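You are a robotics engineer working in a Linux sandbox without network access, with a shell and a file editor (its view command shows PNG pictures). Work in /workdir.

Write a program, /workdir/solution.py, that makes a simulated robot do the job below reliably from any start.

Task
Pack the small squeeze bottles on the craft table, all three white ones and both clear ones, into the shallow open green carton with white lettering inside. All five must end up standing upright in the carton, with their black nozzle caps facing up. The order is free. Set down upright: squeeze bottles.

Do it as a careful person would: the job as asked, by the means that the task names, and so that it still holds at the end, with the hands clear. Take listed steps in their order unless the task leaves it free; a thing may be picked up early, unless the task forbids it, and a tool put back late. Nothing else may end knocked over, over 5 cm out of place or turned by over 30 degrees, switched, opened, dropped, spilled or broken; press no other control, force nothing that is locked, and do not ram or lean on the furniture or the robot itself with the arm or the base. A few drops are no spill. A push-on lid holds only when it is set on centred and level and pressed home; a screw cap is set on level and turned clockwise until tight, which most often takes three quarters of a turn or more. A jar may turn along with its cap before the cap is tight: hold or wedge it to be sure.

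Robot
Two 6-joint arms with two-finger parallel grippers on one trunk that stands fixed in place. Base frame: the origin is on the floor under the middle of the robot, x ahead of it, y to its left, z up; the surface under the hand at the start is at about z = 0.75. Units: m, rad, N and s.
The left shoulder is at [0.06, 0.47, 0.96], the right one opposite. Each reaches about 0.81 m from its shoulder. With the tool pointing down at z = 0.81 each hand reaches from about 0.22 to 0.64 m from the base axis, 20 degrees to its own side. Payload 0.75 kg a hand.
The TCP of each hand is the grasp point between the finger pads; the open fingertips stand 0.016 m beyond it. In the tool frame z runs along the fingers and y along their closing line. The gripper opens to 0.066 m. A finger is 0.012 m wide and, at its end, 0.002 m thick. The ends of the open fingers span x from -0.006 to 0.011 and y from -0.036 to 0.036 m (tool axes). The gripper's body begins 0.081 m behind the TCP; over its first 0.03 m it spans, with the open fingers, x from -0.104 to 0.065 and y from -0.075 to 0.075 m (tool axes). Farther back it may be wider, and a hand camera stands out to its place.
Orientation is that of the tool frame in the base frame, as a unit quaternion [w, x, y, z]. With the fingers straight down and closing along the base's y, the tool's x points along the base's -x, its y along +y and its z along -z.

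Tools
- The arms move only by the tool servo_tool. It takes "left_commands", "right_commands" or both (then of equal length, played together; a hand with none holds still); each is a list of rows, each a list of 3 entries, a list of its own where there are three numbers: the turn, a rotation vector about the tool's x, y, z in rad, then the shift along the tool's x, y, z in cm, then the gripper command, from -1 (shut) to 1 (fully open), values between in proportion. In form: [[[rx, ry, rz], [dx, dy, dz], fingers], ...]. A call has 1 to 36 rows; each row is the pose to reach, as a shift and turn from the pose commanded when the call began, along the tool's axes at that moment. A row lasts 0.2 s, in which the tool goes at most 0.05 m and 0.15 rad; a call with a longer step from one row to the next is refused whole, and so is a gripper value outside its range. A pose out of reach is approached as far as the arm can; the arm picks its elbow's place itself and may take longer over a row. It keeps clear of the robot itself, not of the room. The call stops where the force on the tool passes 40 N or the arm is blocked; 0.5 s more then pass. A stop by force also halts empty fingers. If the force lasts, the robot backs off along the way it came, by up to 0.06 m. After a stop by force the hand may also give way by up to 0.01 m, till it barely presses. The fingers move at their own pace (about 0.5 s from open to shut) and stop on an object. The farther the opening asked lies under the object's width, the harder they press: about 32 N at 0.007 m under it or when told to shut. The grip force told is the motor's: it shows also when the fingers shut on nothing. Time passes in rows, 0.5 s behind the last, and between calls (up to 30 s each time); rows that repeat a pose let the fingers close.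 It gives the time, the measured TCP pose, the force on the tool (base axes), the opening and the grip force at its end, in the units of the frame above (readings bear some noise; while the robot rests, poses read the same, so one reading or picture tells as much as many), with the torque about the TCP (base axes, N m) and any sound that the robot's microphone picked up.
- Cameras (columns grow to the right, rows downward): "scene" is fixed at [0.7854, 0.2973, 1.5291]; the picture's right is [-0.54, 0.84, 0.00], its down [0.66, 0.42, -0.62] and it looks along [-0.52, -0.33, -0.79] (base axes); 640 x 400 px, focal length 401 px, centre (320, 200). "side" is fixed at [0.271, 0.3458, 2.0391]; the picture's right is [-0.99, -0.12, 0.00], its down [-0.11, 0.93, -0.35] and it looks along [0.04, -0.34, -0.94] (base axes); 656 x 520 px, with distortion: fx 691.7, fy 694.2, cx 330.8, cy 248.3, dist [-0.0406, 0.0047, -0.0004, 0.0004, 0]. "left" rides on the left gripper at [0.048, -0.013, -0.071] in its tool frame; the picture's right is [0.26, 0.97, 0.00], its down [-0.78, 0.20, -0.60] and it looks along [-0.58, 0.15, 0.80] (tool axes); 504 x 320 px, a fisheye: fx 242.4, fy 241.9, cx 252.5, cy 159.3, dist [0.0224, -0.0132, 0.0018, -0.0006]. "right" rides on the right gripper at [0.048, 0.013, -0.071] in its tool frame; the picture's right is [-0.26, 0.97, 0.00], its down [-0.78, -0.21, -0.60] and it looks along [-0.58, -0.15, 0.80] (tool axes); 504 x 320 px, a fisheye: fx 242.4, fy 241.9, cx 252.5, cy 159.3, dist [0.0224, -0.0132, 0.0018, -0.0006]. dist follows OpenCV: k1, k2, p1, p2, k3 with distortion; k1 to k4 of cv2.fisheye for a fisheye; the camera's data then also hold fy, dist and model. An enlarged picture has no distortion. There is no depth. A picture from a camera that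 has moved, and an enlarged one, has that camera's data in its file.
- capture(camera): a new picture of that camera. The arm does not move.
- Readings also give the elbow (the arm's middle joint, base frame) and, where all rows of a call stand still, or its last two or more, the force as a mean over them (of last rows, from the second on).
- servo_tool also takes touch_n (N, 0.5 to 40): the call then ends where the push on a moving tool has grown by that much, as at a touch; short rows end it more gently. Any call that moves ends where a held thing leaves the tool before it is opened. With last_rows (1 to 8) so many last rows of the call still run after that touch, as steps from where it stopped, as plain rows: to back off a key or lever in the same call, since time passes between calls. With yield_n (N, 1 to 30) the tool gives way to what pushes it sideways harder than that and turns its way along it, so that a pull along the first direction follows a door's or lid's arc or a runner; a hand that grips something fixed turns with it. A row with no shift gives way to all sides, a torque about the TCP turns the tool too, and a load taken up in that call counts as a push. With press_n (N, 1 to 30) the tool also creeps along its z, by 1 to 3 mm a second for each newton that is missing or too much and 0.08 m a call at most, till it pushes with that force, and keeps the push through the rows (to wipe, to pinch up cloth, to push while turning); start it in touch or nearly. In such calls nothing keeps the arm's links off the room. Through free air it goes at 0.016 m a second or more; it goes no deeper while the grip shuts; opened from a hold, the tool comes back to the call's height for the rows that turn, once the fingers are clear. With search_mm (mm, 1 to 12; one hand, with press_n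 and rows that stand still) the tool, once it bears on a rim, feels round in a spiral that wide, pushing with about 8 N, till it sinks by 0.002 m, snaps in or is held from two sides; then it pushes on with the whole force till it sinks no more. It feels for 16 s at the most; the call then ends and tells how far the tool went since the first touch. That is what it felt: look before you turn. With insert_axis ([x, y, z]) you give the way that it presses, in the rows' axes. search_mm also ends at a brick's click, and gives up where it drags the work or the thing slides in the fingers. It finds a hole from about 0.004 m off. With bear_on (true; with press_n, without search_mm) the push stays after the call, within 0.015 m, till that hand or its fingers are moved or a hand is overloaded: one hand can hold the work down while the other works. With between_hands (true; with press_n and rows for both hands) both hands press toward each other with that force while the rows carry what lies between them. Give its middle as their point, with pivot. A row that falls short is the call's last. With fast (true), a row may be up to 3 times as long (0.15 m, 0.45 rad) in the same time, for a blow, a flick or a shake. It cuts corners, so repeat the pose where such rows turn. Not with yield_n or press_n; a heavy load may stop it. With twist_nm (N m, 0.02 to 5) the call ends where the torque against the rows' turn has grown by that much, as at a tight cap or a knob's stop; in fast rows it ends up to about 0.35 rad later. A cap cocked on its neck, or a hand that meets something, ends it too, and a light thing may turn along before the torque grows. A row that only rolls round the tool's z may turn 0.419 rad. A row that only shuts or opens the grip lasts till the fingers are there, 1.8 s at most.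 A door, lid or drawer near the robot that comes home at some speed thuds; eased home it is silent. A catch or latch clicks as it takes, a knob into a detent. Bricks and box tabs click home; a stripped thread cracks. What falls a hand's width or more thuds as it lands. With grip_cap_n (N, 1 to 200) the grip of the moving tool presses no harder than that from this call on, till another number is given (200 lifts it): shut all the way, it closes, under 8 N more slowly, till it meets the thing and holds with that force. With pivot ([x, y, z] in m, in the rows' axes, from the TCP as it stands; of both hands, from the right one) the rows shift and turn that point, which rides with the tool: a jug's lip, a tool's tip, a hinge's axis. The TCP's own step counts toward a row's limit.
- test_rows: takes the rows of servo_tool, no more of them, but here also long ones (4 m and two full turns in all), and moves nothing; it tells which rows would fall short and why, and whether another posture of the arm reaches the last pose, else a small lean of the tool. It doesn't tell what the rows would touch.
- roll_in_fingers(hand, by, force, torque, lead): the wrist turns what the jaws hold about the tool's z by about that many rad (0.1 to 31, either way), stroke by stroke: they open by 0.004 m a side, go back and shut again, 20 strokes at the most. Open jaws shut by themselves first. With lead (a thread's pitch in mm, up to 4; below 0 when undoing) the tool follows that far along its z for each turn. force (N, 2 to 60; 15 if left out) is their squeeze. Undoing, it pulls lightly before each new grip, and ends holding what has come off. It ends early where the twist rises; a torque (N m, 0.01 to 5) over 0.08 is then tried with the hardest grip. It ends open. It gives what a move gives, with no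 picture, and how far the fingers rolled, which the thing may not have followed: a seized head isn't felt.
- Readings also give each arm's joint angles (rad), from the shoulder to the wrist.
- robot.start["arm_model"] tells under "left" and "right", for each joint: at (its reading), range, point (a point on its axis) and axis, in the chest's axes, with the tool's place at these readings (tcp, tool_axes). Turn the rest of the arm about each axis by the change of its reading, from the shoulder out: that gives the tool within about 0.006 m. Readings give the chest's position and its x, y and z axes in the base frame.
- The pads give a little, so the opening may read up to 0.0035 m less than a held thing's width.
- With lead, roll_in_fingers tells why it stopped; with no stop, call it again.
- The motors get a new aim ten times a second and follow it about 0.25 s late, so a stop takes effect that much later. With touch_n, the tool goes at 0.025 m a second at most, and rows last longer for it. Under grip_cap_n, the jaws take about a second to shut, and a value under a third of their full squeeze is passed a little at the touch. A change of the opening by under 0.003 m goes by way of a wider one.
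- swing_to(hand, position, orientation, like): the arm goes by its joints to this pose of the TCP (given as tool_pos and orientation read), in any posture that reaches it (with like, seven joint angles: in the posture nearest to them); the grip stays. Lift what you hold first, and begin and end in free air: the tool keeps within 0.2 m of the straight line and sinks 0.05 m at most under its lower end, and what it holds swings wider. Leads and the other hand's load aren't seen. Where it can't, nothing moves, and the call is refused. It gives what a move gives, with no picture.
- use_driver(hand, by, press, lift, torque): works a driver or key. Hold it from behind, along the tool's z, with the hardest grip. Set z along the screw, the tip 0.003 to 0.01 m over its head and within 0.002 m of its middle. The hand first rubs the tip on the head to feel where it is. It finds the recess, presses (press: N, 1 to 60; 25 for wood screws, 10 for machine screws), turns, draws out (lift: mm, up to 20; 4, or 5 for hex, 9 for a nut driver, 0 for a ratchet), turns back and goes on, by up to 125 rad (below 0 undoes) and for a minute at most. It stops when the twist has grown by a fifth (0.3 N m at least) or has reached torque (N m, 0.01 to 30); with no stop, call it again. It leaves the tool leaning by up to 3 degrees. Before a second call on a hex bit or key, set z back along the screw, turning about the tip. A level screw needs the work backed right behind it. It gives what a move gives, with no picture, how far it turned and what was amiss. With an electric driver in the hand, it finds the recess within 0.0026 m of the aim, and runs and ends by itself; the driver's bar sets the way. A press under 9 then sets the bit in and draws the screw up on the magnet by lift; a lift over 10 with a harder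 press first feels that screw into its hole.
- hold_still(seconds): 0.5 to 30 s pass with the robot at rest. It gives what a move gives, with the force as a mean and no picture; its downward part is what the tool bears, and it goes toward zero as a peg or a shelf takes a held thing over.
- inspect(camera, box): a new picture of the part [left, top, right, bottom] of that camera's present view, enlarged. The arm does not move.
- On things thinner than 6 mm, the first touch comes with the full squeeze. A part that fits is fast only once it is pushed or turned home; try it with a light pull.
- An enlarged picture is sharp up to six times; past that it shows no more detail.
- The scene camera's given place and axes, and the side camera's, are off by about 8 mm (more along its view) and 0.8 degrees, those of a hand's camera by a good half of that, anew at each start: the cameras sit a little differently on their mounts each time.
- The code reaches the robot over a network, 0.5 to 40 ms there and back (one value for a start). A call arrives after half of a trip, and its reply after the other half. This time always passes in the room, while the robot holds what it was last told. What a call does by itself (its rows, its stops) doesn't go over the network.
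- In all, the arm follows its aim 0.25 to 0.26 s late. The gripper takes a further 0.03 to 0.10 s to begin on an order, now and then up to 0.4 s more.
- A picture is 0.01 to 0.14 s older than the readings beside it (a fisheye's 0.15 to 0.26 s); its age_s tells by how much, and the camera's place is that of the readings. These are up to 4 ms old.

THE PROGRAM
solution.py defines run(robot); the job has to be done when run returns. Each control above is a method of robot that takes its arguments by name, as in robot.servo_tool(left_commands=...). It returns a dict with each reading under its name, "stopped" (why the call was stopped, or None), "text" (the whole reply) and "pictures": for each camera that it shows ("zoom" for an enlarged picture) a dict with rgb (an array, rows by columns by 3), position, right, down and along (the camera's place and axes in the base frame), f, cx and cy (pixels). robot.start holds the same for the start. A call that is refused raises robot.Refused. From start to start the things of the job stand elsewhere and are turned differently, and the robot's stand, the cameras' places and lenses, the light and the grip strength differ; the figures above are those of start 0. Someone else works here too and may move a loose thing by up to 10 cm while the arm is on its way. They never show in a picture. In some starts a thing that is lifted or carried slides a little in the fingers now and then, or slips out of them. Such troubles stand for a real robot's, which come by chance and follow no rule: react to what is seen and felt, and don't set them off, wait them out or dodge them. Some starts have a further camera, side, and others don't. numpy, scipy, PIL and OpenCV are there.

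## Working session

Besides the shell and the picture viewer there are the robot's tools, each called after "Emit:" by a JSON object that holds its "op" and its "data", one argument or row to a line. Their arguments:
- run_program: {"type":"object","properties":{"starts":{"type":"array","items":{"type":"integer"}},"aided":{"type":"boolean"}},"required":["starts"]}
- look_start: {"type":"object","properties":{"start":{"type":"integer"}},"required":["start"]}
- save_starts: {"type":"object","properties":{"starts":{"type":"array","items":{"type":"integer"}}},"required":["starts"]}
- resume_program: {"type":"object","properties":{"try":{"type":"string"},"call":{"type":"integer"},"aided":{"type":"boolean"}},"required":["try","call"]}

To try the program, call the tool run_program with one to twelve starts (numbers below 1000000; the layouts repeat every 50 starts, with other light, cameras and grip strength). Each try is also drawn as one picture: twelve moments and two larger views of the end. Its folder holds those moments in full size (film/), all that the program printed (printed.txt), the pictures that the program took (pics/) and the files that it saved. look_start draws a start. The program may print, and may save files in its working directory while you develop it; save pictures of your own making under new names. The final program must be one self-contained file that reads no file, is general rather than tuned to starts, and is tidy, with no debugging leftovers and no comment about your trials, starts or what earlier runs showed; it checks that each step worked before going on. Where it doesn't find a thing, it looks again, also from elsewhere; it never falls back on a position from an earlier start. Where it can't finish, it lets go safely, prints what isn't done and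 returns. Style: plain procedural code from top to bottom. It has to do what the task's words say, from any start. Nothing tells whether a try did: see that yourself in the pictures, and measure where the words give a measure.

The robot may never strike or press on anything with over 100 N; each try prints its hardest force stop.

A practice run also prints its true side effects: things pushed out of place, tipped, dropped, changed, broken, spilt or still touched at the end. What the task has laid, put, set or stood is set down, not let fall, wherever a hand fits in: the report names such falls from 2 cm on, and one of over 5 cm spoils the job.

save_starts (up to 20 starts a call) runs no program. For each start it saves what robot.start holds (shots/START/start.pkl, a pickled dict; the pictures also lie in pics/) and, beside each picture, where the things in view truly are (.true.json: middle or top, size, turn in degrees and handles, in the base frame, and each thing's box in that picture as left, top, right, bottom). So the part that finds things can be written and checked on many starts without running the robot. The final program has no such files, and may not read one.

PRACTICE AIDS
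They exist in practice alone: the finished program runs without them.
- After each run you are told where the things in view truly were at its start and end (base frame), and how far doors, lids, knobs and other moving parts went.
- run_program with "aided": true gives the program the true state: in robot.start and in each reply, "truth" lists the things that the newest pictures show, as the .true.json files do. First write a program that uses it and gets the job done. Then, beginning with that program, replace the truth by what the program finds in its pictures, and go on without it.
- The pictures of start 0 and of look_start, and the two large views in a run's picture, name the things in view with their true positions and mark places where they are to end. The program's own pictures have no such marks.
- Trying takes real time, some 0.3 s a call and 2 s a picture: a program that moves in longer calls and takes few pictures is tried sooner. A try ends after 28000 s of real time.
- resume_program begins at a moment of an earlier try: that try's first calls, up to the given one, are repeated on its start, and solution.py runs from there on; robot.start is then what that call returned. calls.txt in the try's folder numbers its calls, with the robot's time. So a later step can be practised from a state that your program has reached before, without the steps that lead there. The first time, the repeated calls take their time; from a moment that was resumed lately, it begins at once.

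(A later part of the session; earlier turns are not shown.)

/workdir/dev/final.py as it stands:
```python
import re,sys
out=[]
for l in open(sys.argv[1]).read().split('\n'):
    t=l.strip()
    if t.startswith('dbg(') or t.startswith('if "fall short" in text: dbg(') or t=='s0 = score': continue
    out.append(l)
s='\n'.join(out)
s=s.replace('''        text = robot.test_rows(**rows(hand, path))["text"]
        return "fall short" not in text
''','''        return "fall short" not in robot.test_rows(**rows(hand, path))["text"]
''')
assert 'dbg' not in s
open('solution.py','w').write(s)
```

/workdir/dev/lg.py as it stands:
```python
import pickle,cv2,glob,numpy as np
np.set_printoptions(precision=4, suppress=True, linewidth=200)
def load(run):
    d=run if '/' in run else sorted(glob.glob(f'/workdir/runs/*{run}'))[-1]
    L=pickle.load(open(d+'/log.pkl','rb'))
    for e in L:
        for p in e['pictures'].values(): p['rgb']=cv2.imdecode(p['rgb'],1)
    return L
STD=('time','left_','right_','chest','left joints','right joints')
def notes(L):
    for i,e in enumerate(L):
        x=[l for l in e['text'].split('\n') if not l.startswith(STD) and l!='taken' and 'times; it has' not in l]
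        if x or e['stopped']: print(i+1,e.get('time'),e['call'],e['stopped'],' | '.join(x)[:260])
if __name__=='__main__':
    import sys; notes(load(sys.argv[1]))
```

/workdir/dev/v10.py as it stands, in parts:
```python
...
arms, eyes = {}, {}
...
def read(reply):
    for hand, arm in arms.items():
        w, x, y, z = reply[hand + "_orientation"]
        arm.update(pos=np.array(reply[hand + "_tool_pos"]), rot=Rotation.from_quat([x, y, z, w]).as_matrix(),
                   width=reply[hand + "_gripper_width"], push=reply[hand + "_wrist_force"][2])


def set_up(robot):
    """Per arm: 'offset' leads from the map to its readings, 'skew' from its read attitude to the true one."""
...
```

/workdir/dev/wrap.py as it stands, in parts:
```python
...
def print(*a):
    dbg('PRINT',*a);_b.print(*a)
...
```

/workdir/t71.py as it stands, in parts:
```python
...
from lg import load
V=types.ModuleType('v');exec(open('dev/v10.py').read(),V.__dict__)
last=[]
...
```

```bash
cd /workdir; cat dev/res_516.py; sed -n 395,404p runs/031_start620/calls.txt | cut -c1-150; sed -n 436,450p runs/031_start620/dbg.txt | cut -c1-170; grep -n -B9 "#284 aside\|#107 aside" runs/031_start623/dbg.txt | cut -c1-150
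```

```text
def set_up(robot):
    arms.update({'left':{'shoulder':np.array([0.0601, 0.47, 0.96]),'offset':np.array([0.0, 0.0, 0.0]),'skew':np.array([[1.0, 0.0, 0.0], [0.0, 1.0, 0.0], [0.0, 0.0, 1.0]]),'aligned_on':None,'opening':0.066,'load':None,'origin':None,'astray':False,'parked':False,'failures':[],'pos':np.array([0.3752, 0.1841, 0.9845]),'rot':np.array([[-0.9999680010239673, 3.199897603276696e-05, -0.00799974400819174], [-3.199897603276696e-05, 0.9999680010239673, 0.00799974400819174], [0.00799974400819174, 0.00799974400819174, -0.9999360020479346]]),'width':0.0659,'aim':(np.array([0.3752, 0.1841, 0.9845]),np.array([[-0.9999680010239673, 3.199897603276696e-05, -0.00799974400819174], [-3.199897603276696e-05, 0.9999680010239673, 0.00799974400819174], [0.00799974400819174, 0.00799974400819174, -0.9999360020479346]]),),'mount':{'position':np.array([0.041295071357716505, -0.013454928642283467, -0.0639928394291383]),'right':np.array([0.2548449041630668, 0.9669449041630668, -0.0007260407666954657]),'down':np.array([-0.776550331189402, 0.2041496688105981, -0.5960172026495154]),'along':np.array([-0.5761370516143485, 0.15256294838565168, 0.8029629035870853])}},'right':{'shoulder':np.array([0.0601, -0.47, 0.96]),'offset':np.array([0.0, 0.0, 0.0]),'skew':np.array([[1.0, 0.0, 0.0], [0.0, 1.0, 0.0], [0.0, 0.0, 1.0]]),'aligned_on':None,'opening':0.066,'load':None,'origin':None,'astray':False,'parked':False,'failures':[],'pos':np.array([0.3488, -0.6912, 1.0433]),'rot':np.array([[-0.9996061252521696, 0.0023072662893199956, -0.027969105824347855], [0.0016914621150474147, 0.9997560775673334, 0.022020997322851326], [0.028013091836795893, 0.021965015125190186, -0.9993662015479076]]),'width':0.066,'aim':(np.array([0.3488, -0.6912, 1.0433]),np.array([[-0.9996061252521696, 0.0023072662893199956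, -0.027969105824347855], [0.0016914621150474147, 0.9997560775673334, 0.022020997322851326], [0.028013091836795893, 0.021965015125190186, -0.9993662015479076]]),),'mount':{'position':np.array([0.05054424792915846, 0.009220746752532667, -0.07322872731471401]),'right':np.array([-0.25645256828328583, 0.9665839401070457, -0.000653412614788501]),'down':np.array([-0.7755967236418817, -0.2062021273235111, -0.5965341775315448]),'along':np.array([-0.5767271683604612, -0.15253579841610365, 0.8026023258603763])}}});eyes.update({'scene':{'position':np.array([0.1662, -0.8118, 1.664]),'right':np.array([0.9936, -0.1126, 0.0]),'down':np.array([-0.0734, -0.6473, -0.7587]),'along':np.array([0.0855, 0.7538, -0.6515])},'side':{'position':np.array([0.1593, -0.1264, 1.8942]),'right':np.array([0.6571, -0.7538, 0.0]),'down':np.array([-0.7452, -0.6497, -0.1501]),'along':np.array([0.1131, 0.0986, -0.9887])}})
    read(robot.hold_still(seconds=0.5))
    for arm in arms.values(): arm["aim"]=(arm["pos"],arm["rot"])
395 656.7 s servo_tool
396 659.6 s servo_tool
397 662.4 s servo_tool
398 662.4 s capture
399 662.5 s capture
400 672.1 s inspect
401 672.4 s capture
402 672.8 s test_rows
403 675.5 s servo_tool
404 680.3 s servo_tool
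 652.3 #393 RECOVER induced drop 3.716
 653.8 #394 move right [ 0.4254 -0.2991  0.975   0.4864 -0.4485  0.2126] err [-0.1  0.1 -3.6] F [1.5, -0.1, 3.1] w 0.0506 
 656.0 #395 move right [ 0.4254 -0.2991  0.975   0.4864 -0.4485  0.2126] err [-0.2  0.1 -3.9] F [-0.3, -0.9, 1.7] w 0 
 656.0 #395 PICK FAILED
 656.7 #396 move right [ 0.4254 -0.2991  1.      0.4864 -0.4485  0.2126] err [ -3.1  -2.8 -17.5] F [-0.7, -1.5, -8.6] w 0 
 659.6 #397 move right [ 0.2899 -0.4698  1.0601  0.      0.      0.    ] err [ 2.9 -0.5 -4.3] F [12.1, 0.6, 4.3] w 0.0661 
 662.4 #398 move right [ 0.1743 -0.6693  1.0601 -1.05    0.      0.    ] err [-0.4  3.9 -3.1] F [-3.5, 9.6, -7.2] w 0.0661 
 662.4 #400 carton scene [0.3886 0.0023 0.1464] 0.8733 side [0.3882 0.0022 0.1479] 0.7424
 662.4 #400 bottle scene [ 0.4161 -0.0307  0.7737]  0.8752 0.8752
 662.4 #400 bottle scene [0.2735 0.3123 0.7499]  0.8421 0.8421
 662.4 #400 bottle scene [0.4593 0.0424 0.7738]  0.7574 0.7574
 662.4 #400 bottle scene [0.3852 0.0294 0.7738]  0.7559 0.7559
 662.4 #401 bottle scene [ 0.3532 -0.3359  0.7682] [ 0.4023 -0.915  -0.0297] 0.7069 0.8185
 662.4 #402 aside 6.548 right (0.05, 0.06) [ 0.3532 -0.3359  0.7682  0.4023 -0.915  -0.0297] take [ 0.3784 -0.3934  0.7692 -1.1567  0.0032 -0.8151] goal [ 0.43 -0.18  0.7
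 675.5 #404 move right [ 0.2899 -0.4698  1.0601  0.      0.      0.    ] err [-4.1 -0.4 -3.1] F [-10.7, -0.3, -5.8] w 0.0601 
112- 163.3 #102 move right [ 0.3469 -0.2577  1.      1.8737 -0.3163  1.2856] err [-2.   0.8 -9.6] F [-0.7, 1.3, -9.7] w 0 
113- 171.0 #103 move right [ 0.2901 -0.47    1.06    0.      0.      0.    ] err [-1.6 -0.3 -1.1] F [-9.8, 0.8, -8.9] w 0.0661 
114- 173.8 #104 move right [ 0.1745 -0.6695  1.06   -1.05    0.      0.    ] err [-1.6  3.1 -5.9] F [-3.9, 9.1, -6.1] w 0.0661 
115- 173.8 #106 carton scene [ 0.5734 -0.004   1.9395] 0.9028 side [ 0.5734 -0.0038  1.9406] 0.9615
116- 173.8 #106 bottle scene [0.4514 0.2609 0.7502]  0.8901 0.8901
117- 173.8 #106 bottle scene [ 0.3507 -0.129   0.7501]  0.8356 0.8356
118- 173.8 #106 bottle scene [0.5809 0.0681 0.774 ]  0.8355 0.8355
119- 173.8 #106 bottle scene [ 0.5968 -0.1891  0.75  ]  0.8354 0.8354
120- 173.8 #106 bottle scene [ 0.3698 -0.2711  0.7673] [-0.5299 -0.848  -0.0101] 0.7465 0.7465
121: 173.8 #107 aside 9.873 right (0.05, 0.06) [ 0.3698 -0.2711  0.7673 -0.5299 -0.848  -0.0101] take [ 0.3383 -0.3234  0.7706 -2.1267 -0.2602 -0.6213
--
301- 420.9 #279 move left [0.4472 0.2361 1.     0.3469 0.3229 0.9474] err [  0.3   2.4 -13.9] F [1.4, 1.6, -8.7] w 0 
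302- 424.9 #280 move left [0.2901 0.47   1.06   0.     0.     0.    ] err [ 1.2  0.8 -5.7] F [-0.1, -1.3, -7.7] w 0.0661 
303- 427.6 #281 move left [0.1745 0.6695 1.06   1.05   0.     0.    ] err [ 1.5 -1.9 -6.9] F [-3.5, -8.3, -4.8] w 0.0661 
304- 427.6 #283 carton scene [ 0.5735 -0.0038  1.9398] 0.8708 side [ 0.5736 -0.0038  1.94  ] 0.9566
305- 427.6 #283 bottle scene [ 0.3743 -0.0048  0.75  ]  0.8386 0.8386
306- 427.6 #283 bottle scene [ 0.6283 -0.0564  0.7741]  0.8371 0.8371
307- 427.6 #283 bottle scene [0.5811 0.068  0.7741]  0.8319 0.8319
308- 427.6 #283 bottle scene [0.4325 0.287  0.7683] [-0.6886 -0.7251 -0.0019] 0.8172 0.8172
309- 427.6 #283 bottle scene [ 0.5458 -0.015   0.7741]  0.8159 0.8159
310: 427.6 #284 aside 5.94 left (0.05, 0.06) [ 0.4325  0.287   0.7683 -0.6886 -0.7251 -0.0019] take [ 0.3893  0.2415  0.771  -2.3304  0.004  -0.7873] 
```

```bash
cd /workdir; cat > dev/mkres.py <<'E'
import sys,types;sys.path.insert(0,'dev')
import numpy as np
from lg import load
V=types.ModuleType('v');exec(open('dev/v10.py').read(),V.__dict__)
class R: start=load(sys.argv[1])[0]
V.set_up(R)
def src(x):
    if isinstance(x,dict): return '{'+','.join('%r:%s'%(k,src(v)) for k,v in x.items())+'}'
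    if isinstance(x,np.ndarray): return 'np.array(%r)'%x.tolist()
    if isinstance(x,tuple): return '('+''.join(src(v)+',' for v in x)+')'
    return repr(float(x)) if isinstance(x,np.floating) else repr(x)
print('\n\ndef set_up(robot):\n    arms.update(%s);eyes.update(%s)\n    read(robot.hold_still(seconds=0.5))\n    for arm in arms.values(): arm["aim"]=(arm["pos"],arm["rot"])'%(src(V.arms),src(V.eyes)))
E
python dev/mkres.py 031_start620 > dev/res_620.py; python dev/mkres.py 031_start623 > dev/res_623.py; cat dev/v10.py dev/wrap.py dev/res_620.py > solution.py
```

```text
(no output)
```

Emit:
{"op": "resume_program", "data": {
  "try": "031_start620",
  "call": 397,
  "aided": true
}}

```text
start 620: the program ran to its end; ended at 980 s after 230 calls; force stops 0; side effects: medium was dropped, not set down; medium was dropped, not set down; picture: runs/032_start620/film.png
truly, at the start (base frame, m): white squeeze bottle middle [0.416, -0.299, 0.794], turned -89.0 degrees; green paint carton middle [0.41, 0.007, 0.768], turned 10.0 degrees; clear squeeze bottle middle [0.492, 0.168, 0.794], turned -30.0 degrees; white squeeze bottle middle [0.368, -0.164, 0.794], turned 84.0 degrees; white squeeze bottle middle [0.284, 0.307, 0.794], turned -100.0 degrees; clear squeeze bottle middle [0.238, -0.108, 0.794], turned -171.0 degrees; nozzle cap middle [0.368, -0.164, 0.85], turned 84.0 degrees; nozzle cap middle [0.416, -0.299, 0.85], turned -89.0 degrees; nozzle cap middle [0.238, -0.108, 0.85], turned -171.0 degrees; nozzle cap middle [0.284, 0.307, 0.85], turned -100.0 degrees; nozzle cap middle [0.492, 0.168, 0.85], turned -30.0 degrees; spare palette middle [0.555, -0.315, 0.756], turned 180.0 degrees; dial middle [0.5, -0.47, 0.798],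 turned to 0.0 degrees (shut 0.0, open 355.0); work card middle [0.53, 0.27, 0.75], turned -90.0 degrees; kitchen timer middle [0.5, -0.47, 0.767], turned -90.0 degrees; bottle cap middle [0.673, -0.464, 0.945], turned 170.0 degrees
truly, at the end (base frame, m): white squeeze bottle middle [0.335, 0.014, 0.818], turned -15.0 degrees; green paint carton middle [0.405, -0.005, 0.768], turned 9.0 degrees; clear squeeze bottle middle [0.401, 0.023, 0.818], turned -34.0 degrees; white squeeze bottle middle [0.433, -0.037, 0.818], turned -166.0 degrees; white squeeze bottle middle [0.343, -0.053, 0.818], turned -157.0 degrees; clear squeeze bottle middle [0.476, 0.038, 0.818], turned 76.0 degrees; stoneware jar middle [0.505, -0.62, 0.802], turned 180.0 degrees
truly, parts that move: dial turns from 0 (shut) to 355 (open) degrees: 0 at the start, 0 to 0 on the way, 0 at the end; dryer switch slides from 0 (shut) to 12 (open) mm: -0 at the start, -0 to -0 on the way, -0 at the end
All 5 bottles stand upright in the carton.
```

```bash
cd /workdir; grep -n "induced" runs/031_start620/dbg.txt | cut -c1-100; echo; grep -v " move \| down \| bottle \| carton " runs/032_start620/dbg.txt | cut -c1-210; cat t69.py | head -30
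```

```text
145: 211.4 #130 RECOVER induced drop 5.647
436: 652.3 #393 RECOVER induced drop 3.716

 691.2 #14 align left [ 10.3 -13.7   1.9] [0.2 1.9 0.6] 0.6550493 offset [ 10.3 -13.7   1.9]
 706.8 #22 align right [14.  -8.4  1.9] [-1.8 -1.4 -1.4] 0.4149737 offset [14.  -8.4  1.9]
 714.2 #27 aside 22.44 right (0.05, 0.06) [ 0.3541 -0.3361  0.7687  0.389  -0.9203 -0.0411] take [ 0.3759 -0.3912  0.7711 -1.1821  0.2648 -0.4789] goal [ 0.43 -0.18  0.75  0.    0.    1.  ] put [-0.3829  0.    
 714.2 #28 aside 6.975 right (0.05, 0.06) [ 0.3541 -0.3361  0.7687  0.389  -0.9203 -0.0411] take [ 0.3748 -0.3852  0.7735 -1.1711  0.0032 -0.0411] goal [ 0.3315 -0.23    0.768  -0.0292  0.9996  0.    ] put [ 1.
 723.2 #33 watch scene 0.23 0.869 0.8464 
 725.2 #35 look 0.05 tcp [ 0.3926 -0.4049  0.9266] [ -1.   6. -13.][1.3 0.5 1.3] 0.83 [ -1.   5. -13.][1.3 0.5 1. ] 0.84 [ -1.   6. -11.][1.3 0.5 1.2] 0.83 [ -1.   6. -13.][1.2 0.5 1.4] 0.84
 728.3 #38 look 0.016 tcp [ 0.3923 -0.395   0.8345] [ 5. -7.  8.][-1.1 -0.5 -1. ] 0.83 [ 5. -7.  8.][-1.1 -0.4 -1. ] 0.83
 730.5 #41 look 0.01 tcp [ 0.3929 -0.3957  0.8055] [ 3. -2.  3.][-0.5 -0.2 -1.3] 0.79 [ 3. -2.  3.][-0.5 -0.1 -1.3] 0.79
 733.5 #44 look 0.01 tcp [ 0.3936 -0.3986  0.7714] [ 2. -3.  2.][-0.2 -0.  -0.5] 0.57 [ 2. -2.  0.][-0.  -0.1  2.2] 0.64
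 741.6 #50 held [ 1.   0.8 -2.8] local [ 4.2 -0.   4.6] axis [ 22.2 -52.8] 0.6466 w 0.0331
 752.1 #53 held [2.6 0.2 1.4] local [ 6.8 -0.2  2.7] axis [-0.6 57.2] 0.5719 w 0.0326
 755.7 #55 watch scene 0.6772 0.8746 0.8449 
 761.0 #59 watch scene 0.4101 0.8742 0.8459 
 763.1 #61 held [ 1.3  0.2 -1.5] local [ 5.5 -0.2  3. ] axis [-0.8 57.3] 0.5281 w 0.0326
 763.1 #61 goal [ 0.3315 -0.23    0.768 ] local [-0.0911 -0.2211]
 786.0 #79 aside 7.48 right (0.05, 0.06) [ 0.3293 -0.2303  0.7655  0.0267  0.9995  0.0192] take [ 0.3308 -0.1714  0.7717  1.5441 -0.0026 -0.4171] goal [0.38 0.18 0.75 0.   0.   1.  ] put [ 0.5895 -0.      1.134
 804.5 #84 watch scene 0.7698 0.8778 0.8546 
 806.4 #86 look 0.05 tcp [ 0.3497 -0.1188  0.9191] [  1.  -0. -10.][-5.2 -0.1 -2.7] 0.93 [  1.  -0. -10.][-5.1 -0.1 -2.5] 0.94 [  2.  -0. -10.][-5.2 -0.1 -2.5] 0.94 [  1.  -0. -10.][-5.1 -0.1 -2.2] 0.94 [  2.  
 811.7 #91 look 0.016 tcp [ 0.339  -0.1514  0.8226] [-1. -2.  4.][1.1 0.1 0.9] 0.88 [-1. -2.  3.][1.1 0.1 1.4] 0.88 [-1. -2.  4.][1.2 0.1 1. ] 0.88
 814.6 #95 look 0.01 tcp [ 0.3396 -0.1675  0.7968] [ 0. -0.  1.][ 0.2 -0.   1.3] 0.88 [ 0. -1.  1.][ 0.2 -0.   1.5] 0.87 [ 0. -1.  1.][ 0.2 -0.   1.2] 0.87
 819.3 #100 look 0.01 tcp [ 0.342  -0.1838  0.7675] [ 0. -2.  1.][ 0.3 -0.   0.5] 0.79 [ 0. -2.  2.][ 0.3  0.  -0.6] 0.64 [ 1. -2.  1.][0.2 0.  0.2] 0.76
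 825.8 #104 held [-0.9  0.5  1.2] local [6.4 0.4 5.8] axis [-2.3 57.2] 0.8404 w 0.0332
 833.7 #108 held [ 2.   0.6 -4.3] local [7.  0.4 4.2] axis [3.7 3.4] 0.5686 w 0.0325
 837.2 #110 watch scene 0.5648 0.667 0.6452 
 842.2 #114 watch scene 0.2691 0.6693 0.6399 
 844.1 #116 held [ 2.3  0.6 -2.4] local [9.2 0.3 2.5] axis [0.1 1.1] 0.598 w 0.0325
 844.1 #116 goal [0.38 0.18 0.75] local [0.0183 0.1771]
 868.8 #132 plan 3.23 left [0.2759 0.3135 0.8083 0.411  0.     0.4887] [ 0.3276 -0.042   0.8325 -0.568   0.      0.4887]
 876.5 #137 watch scene 0.2351 0.8711 0.8443 
 878.3 #139 look 0.05 tcp [0.2328 0.2771 0.9278] [-4. -5. -5.][ 1.1  2.4 -0.1] 0.85 [-4. -4. -5.][ 1.1  2.3 -0.1] 0.85
 881.0 #142 look 0.016 tcp [0.2527 0.2871 0.8735] [-1.  0.  1.][-0.4  0.  -0. ] 0.91 [-1.  0.  1.][-0.5 -0.1 -0. ] 0.91 [-1.  0.  1.][-0.5 -0.1 -0. ] 0.91
 883.4 #145 look 0.01 tcp [0.268  0.2976 0.8382] [-2.  1.  0.][ 0.  -0.1 -0. ] 0.92 [-2.  0.  0.][-0.  -0.2 -0. ] 0.92 [-2.  0.  0.][ 0.1 -0.1 -0. ] 0.92
 885.8 #148 look 0.01 tcp [0.2824 0.3034 0.807 ] [-1.  0.  0.][ 0.2 -0.1 -0. ] 0.84 [-1.  0.  0.][ 0.2 -0.1 -0. ] 0.84 [-1.  0.  0.][ 0.2 -0.2 -0. ] 0.83
 892.0 #152 held [-0.2 -0.3  0.1] local [6.2 0.  4.3] axis [ 1.1 -2. ] 0.8932 w 0.0344
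 896.9 #155 held [ 0.4 -0.  -0.1] local [ 6.4 -0.   4.2] axis [ 0.6 -1.3] 0.8805 w 0.0344
 897.8 #157 watch scene 0.3006 0.8748 0.847 
 902.2 #161 watch scene 0.218 0.8014 0.7765 
 904.1 #163 held [ 0.1  0.  -0. ] local [6.5 0.  4.2] axis [ 0.7 -1.3] 0.9024 w 0.0344
 904.1 #163 align left [ 2.5 -0.5  0.1] [-0.5  1.3  0.6] 0.3116601 offset [ 12.8 -14.2   2. ]
 904.1 #164 spot scene [-1.7  1.2  0.1] 0.2397
 904.1 #165 spot side [ 23.7 -22.3  -0.4] 0.3304
 904.1 #165 goal [ 0.3253 -0.0406  0.774 ] local [-0.069 -0.033]
 924.0 #180 plan 1.315 left [ 0.3713  0.1809  0.8084 -1.2688  0.      0.3491] [ 0.317   0.0226  0.8325 -0.789   0.      0.3491]
 933.0 #185 watch scene 2.126 0.4078 0.3826 
 933.0 #186 watch side 0.2262 0.6224 0.6196 
 936.0 #188 look 0.05 tcp [0.3716 0.2112 0.9244] [ 5.  6. -1.][-1.5  0.2 -0. ] 0.89 [ 5.  6. -1.][-1.5  0.2 -0. ] 0.89
 938.4 #191 look 0.016 tcp [0.378  0.199  0.8808] [0. 0. 0.][-0. -0. -0.] 0.80 [0. 0. 0.][-0. -0. -0.] 0.80
 940.8 #194 look 0.01 tcp [0.3798 0.1865 0.8405] [0. 0. 1.][-0.3  0.2 -0. ] 0.80 [0. 0. 1.][-0.3  0.2 -0. ] 0.80 [0. 0. 1.][-0.3  0.2 -0. ] 0.80
 943.7 #198 look 0.01 tcp [0.3854 0.1739 0.8107] [ 1. -0. -0.][-0.3  0.2 -0. ] 0.89 [ 1. -0. -0.][-0.3  0.2 -0. ] 0.89 [ 1. -0. -0.][-0.3  0.2 -0. ] 0.89
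 949.6 #202 held [-2.2  1.2  0.8] local [5.9 0.2 7.3] axis [ 0.9 -0.4] 0.9044 w 0.0339
 953.8 #206 held [ 0.1 -0.1 -0.3] local [6.2 0.1 7. ] axis [ 0.2 -0.9] 0.8902 w 0.0339
 954.6 #208 watch scene 0.1856 0.8139 0.7783 
 959.0 #212 watch scene 0.3943 0.7147 0.6838 
 960.9 #214 held [ 0.1 -0.   0.1] local [6.2 0.1 7.1] axis [ 0.5 -1.4] 0.8738 w 0.0339
 960.9 #214 align left [5.1 1.9 0.1] [ 1.1 -1.  -0. ] 0.4281899 offset [ 17.1 -12.2   2.2]
 960.9 #215 spot scene [-24.1 -25.4   0.3] 0.4642
 960.9 #216 spot side [19.8 14.3 -0.5] 0.3786
 960.9 #216 goal [0.3151 0.0246 0.774 ] local [-0.069  0.033]
 980.1 #231 PRINT All 5 bottles stand upright in the carton.
import glob,os,pickle,numpy as np,collections
n=0;C=collections.defaultdict(list)
for d in sorted(glob.glob('runs/0*_start*')):
    if int(d[5:8])<10 or not os.path.exists(d+'/log.pkl'): continue
    L=pickle.load(open(d+'/log.pkl','rb'))
    if not L[0].get('truth'): continue
    n+=1;P=collections.defaultdict(list);multi=set()
    for i,e in enumerate(L):
        if not e.get('truth') or not e['pictures']: continue
        names=[t['name'] for t in e['truth']]
        for t in e['truth']:
            if names.count(t['name'])>1: multi.add(t['name'])
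            if 'centre' in t: P[t['name']].append((i,t['centre'],t.get('size')))
    for name,v in P.items():
        if name in multi or 'squeeze' in name or 'cap' in name or 'stick' in name or 'cup' in name: continue
        c=np.array([x[1] for x in v]);m=np.linalg.norm(c-c[0],axis=1)
        if 0.004<m.max(): print(d[5:],name,'%.0f mm'%(1e3*m.max()),'first at',v[int(np.argmax(m>0.004))][0])
        if d.endswith('620') and c[0][0]<0.8 and abs(c[0][1])<0.8: C[name]=(v[0][1],v[0][2])
print(n);[print(k,v) for k,v in C.items()]
```

View /workdir/runs/032_start620/film.png

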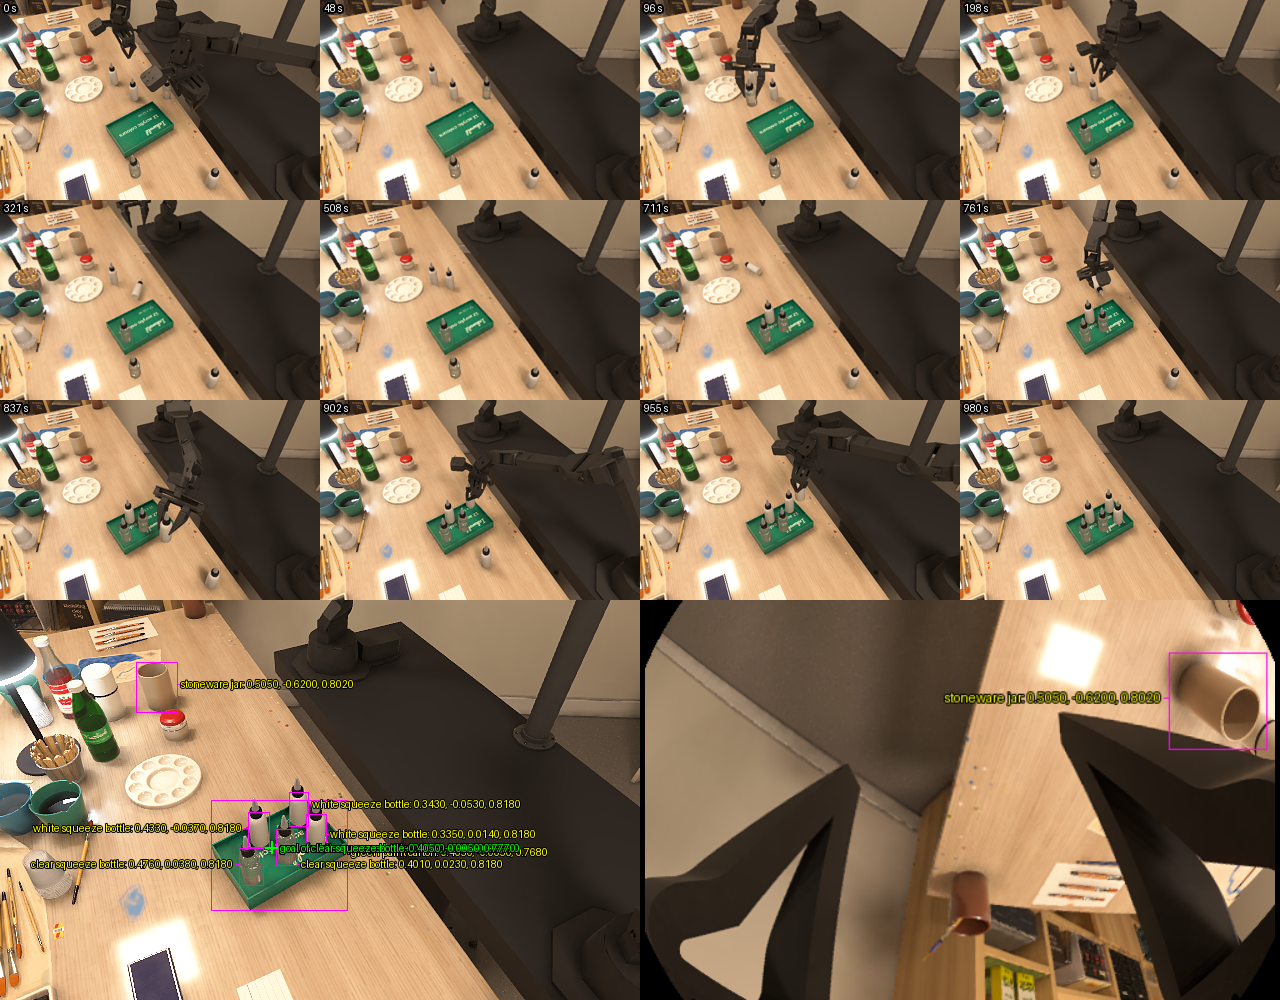

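```bash
cd /workdir; cat dev/v10.py dev/wrap.py dev/res_623.py > solution.py
```

```text
(no output)
```

Emit:
{"op": "resume_program", "data": {
  "try": "031_start623",
  "call": 103,
  "aided": true
}}

```text
start 623: the program ran to its end; ended at 534 s after 275 calls; force stops 0; side effects: none; picture: runs/033_start623/film.png
truly, at the start (base frame, m): white squeeze bottle middle [0.594, -0.19, 0.794], turned -57.0 degrees; green paint carton middle [0.568, -0.009, 0.768], turned -68.0 degrees; clear squeeze bottle middle [0.445, 0.249, 0.794], turned -126.0 degrees; white squeeze bottle middle [0.362, -0.26, 0.794], turned 40.0 degrees; white squeeze bottle middle [0.368, 0.129, 0.794], turned 87.0 degrees; clear squeeze bottle middle [0.351, -0.135, 0.794], turned -139.0 degrees; nozzle cap middle [0.351, -0.135, 0.85], turned -138.0 degrees; nozzle cap middle [0.362, -0.26, 0.85], turned 40.0 degrees; nozzle cap middle [0.368, 0.129, 0.85], turned 87.0 degrees; nozzle cap middle [0.445, 0.249, 0.85], turned -126.0 degrees; nozzle cap middle [0.594, -0.19, 0.85], turned -57.0 degrees
truly, at the end (base frame, m): white squeeze bottle middle [0.56, -0.086, 0.818], turned -61.0 degrees; green paint carton middle [0.569, -0.009, 0.768], turned -68.0 degrees; clear squeeze bottle middle [0.514, 0.043, 0.818], turned -172.0 degrees; white squeeze bottle middle [0.539, -0.022, 0.818], turned 162.0 degrees; white squeeze bottle middle [0.576, 0.062, 0.818], turned 48.0 degrees; clear squeeze bottle middle [0.623, -0.064, 0.818], turned -92.0 degrees
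truly, parts that move: dial turns from 0 (shut) to 355 (open) degrees: 0 at the start, 0 to 0 on the way, 0 at the end; dryer switch slides from 0 (shut) to 12 (open) mm: -0 at the start, -0 to -0 on the way, -0 at the end
All 5 bottles stand upright in the carton.
```

```bash
cd /workdir; grep "aside\|FAILED\|STOPPED\|DISTURBED\|UNREACH\| plan " runs/033_start623/dbg.txt | cut -c1-230; python dev/final.py dev/v10.py; python -m pyflakes solution.py 2>&1 | head; awk 'length>124{print FILENAME": "FNR": "length}' solution.py; wc solution.py; grep -n "#" solution.py | grep -v -- "-----"; python - <<'E'
import ast
t=ast.parse(open('/workdir/solution.py').read())
defs=[n.name for n in t.body if isinstance(n,ast.FunctionDef)]+[x.id for n in t.body if isinstance(n,ast.Assign) for tt in n.targets for x in ast.walk(tt) if isinstance(x,ast.Name)]
used={n.id for n in ast.walk(t) if isinstance(n,ast.Name) and isinstance(n.ctx,ast.Load)}
print('unused',[d for d in defs if d not in used])
for f in ast.walk(t):
    if isinstance(f,ast.FunctionDef):
        st={n.id for n in ast.walk(f) if isinstance(n,ast.Name) and isinstance(n.ctx,ast.Store)}|{a.arg for a in f.args.args}
        ld={n.id for n in ast.walk(f) if isinstance(n,ast.Name) and isinstance(n.ctx,ast.Load)}
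        if st-ld-{'_'}: print(f.name,st-ld-{'_'})
E
```

```text
 225.2 #26 aside 17.91 right (0.05, 0.06) [ 0.3696 -0.271   0.7673 -0.5286 -0.8488 -0.0103] take [ 0.3415 -0.3197  0.774   1.0165  0.2602  0.6216] goal [ 0.43 -0.06  0.75  0.    0.    1.  ] put [-1.2576  0.     -0.9599]
 247.4 #41 STOPPED stopped in row 2 (right hand): the force on the tool changed by as much as was asked; the commanded pose now lies on the row's line, as far along as the tool got
 297.1 #76 plan 14.52 right [ 0.3523 -0.1295  0.8072 -0.4438  0.      0.9599] [ 0.6307 -0.0558  0.831   0.3668  0.      0.9599]
 363.7 #128 plan 8.44 right [ 0.4399 -0.0541  0.8082  1.6131  0.      0.6283] [ 0.5443 -0.0143  0.8322  0.755   0.      0.6283]
 422.9 #177 plan 6.052 left [0.4538 0.2615 0.8084 0.2945 0.     0.6283] [ 0.5201  0.0475  0.8322 -0.4822  0.      0.6283]
 476.8 #226 plan 3.445 right [ 0.5979 -0.1871  0.8082  1.0059  0.      0.6283] [ 0.5691 -0.0783  0.8322  0.9167  0.      0.6283]
python3.13: No module named pyflakes
 1272  7980 61698 solution.py
21:# Heights and sizes of the table, the carton (half length, half width) and a bottle.
26:# The arm, its finger openings and the choices open to the planner.
41:# A bottle's silhouette (radius, height, rounding, slope, part) and the two rims of its black cap.
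53:# Points along the carton's walls, and the way that each wall faces.
57:# Scores that a fitted outline needs, and the slopes of a bottle's axis that are searched.
61:# The share of a correction that is applied when it comes from a partly hidden view.
64:# The state of each arm, and the place of each fixed camera on the map.
1071:        # A weak fit tells the direction, but not the distance.
unused ['run']
```

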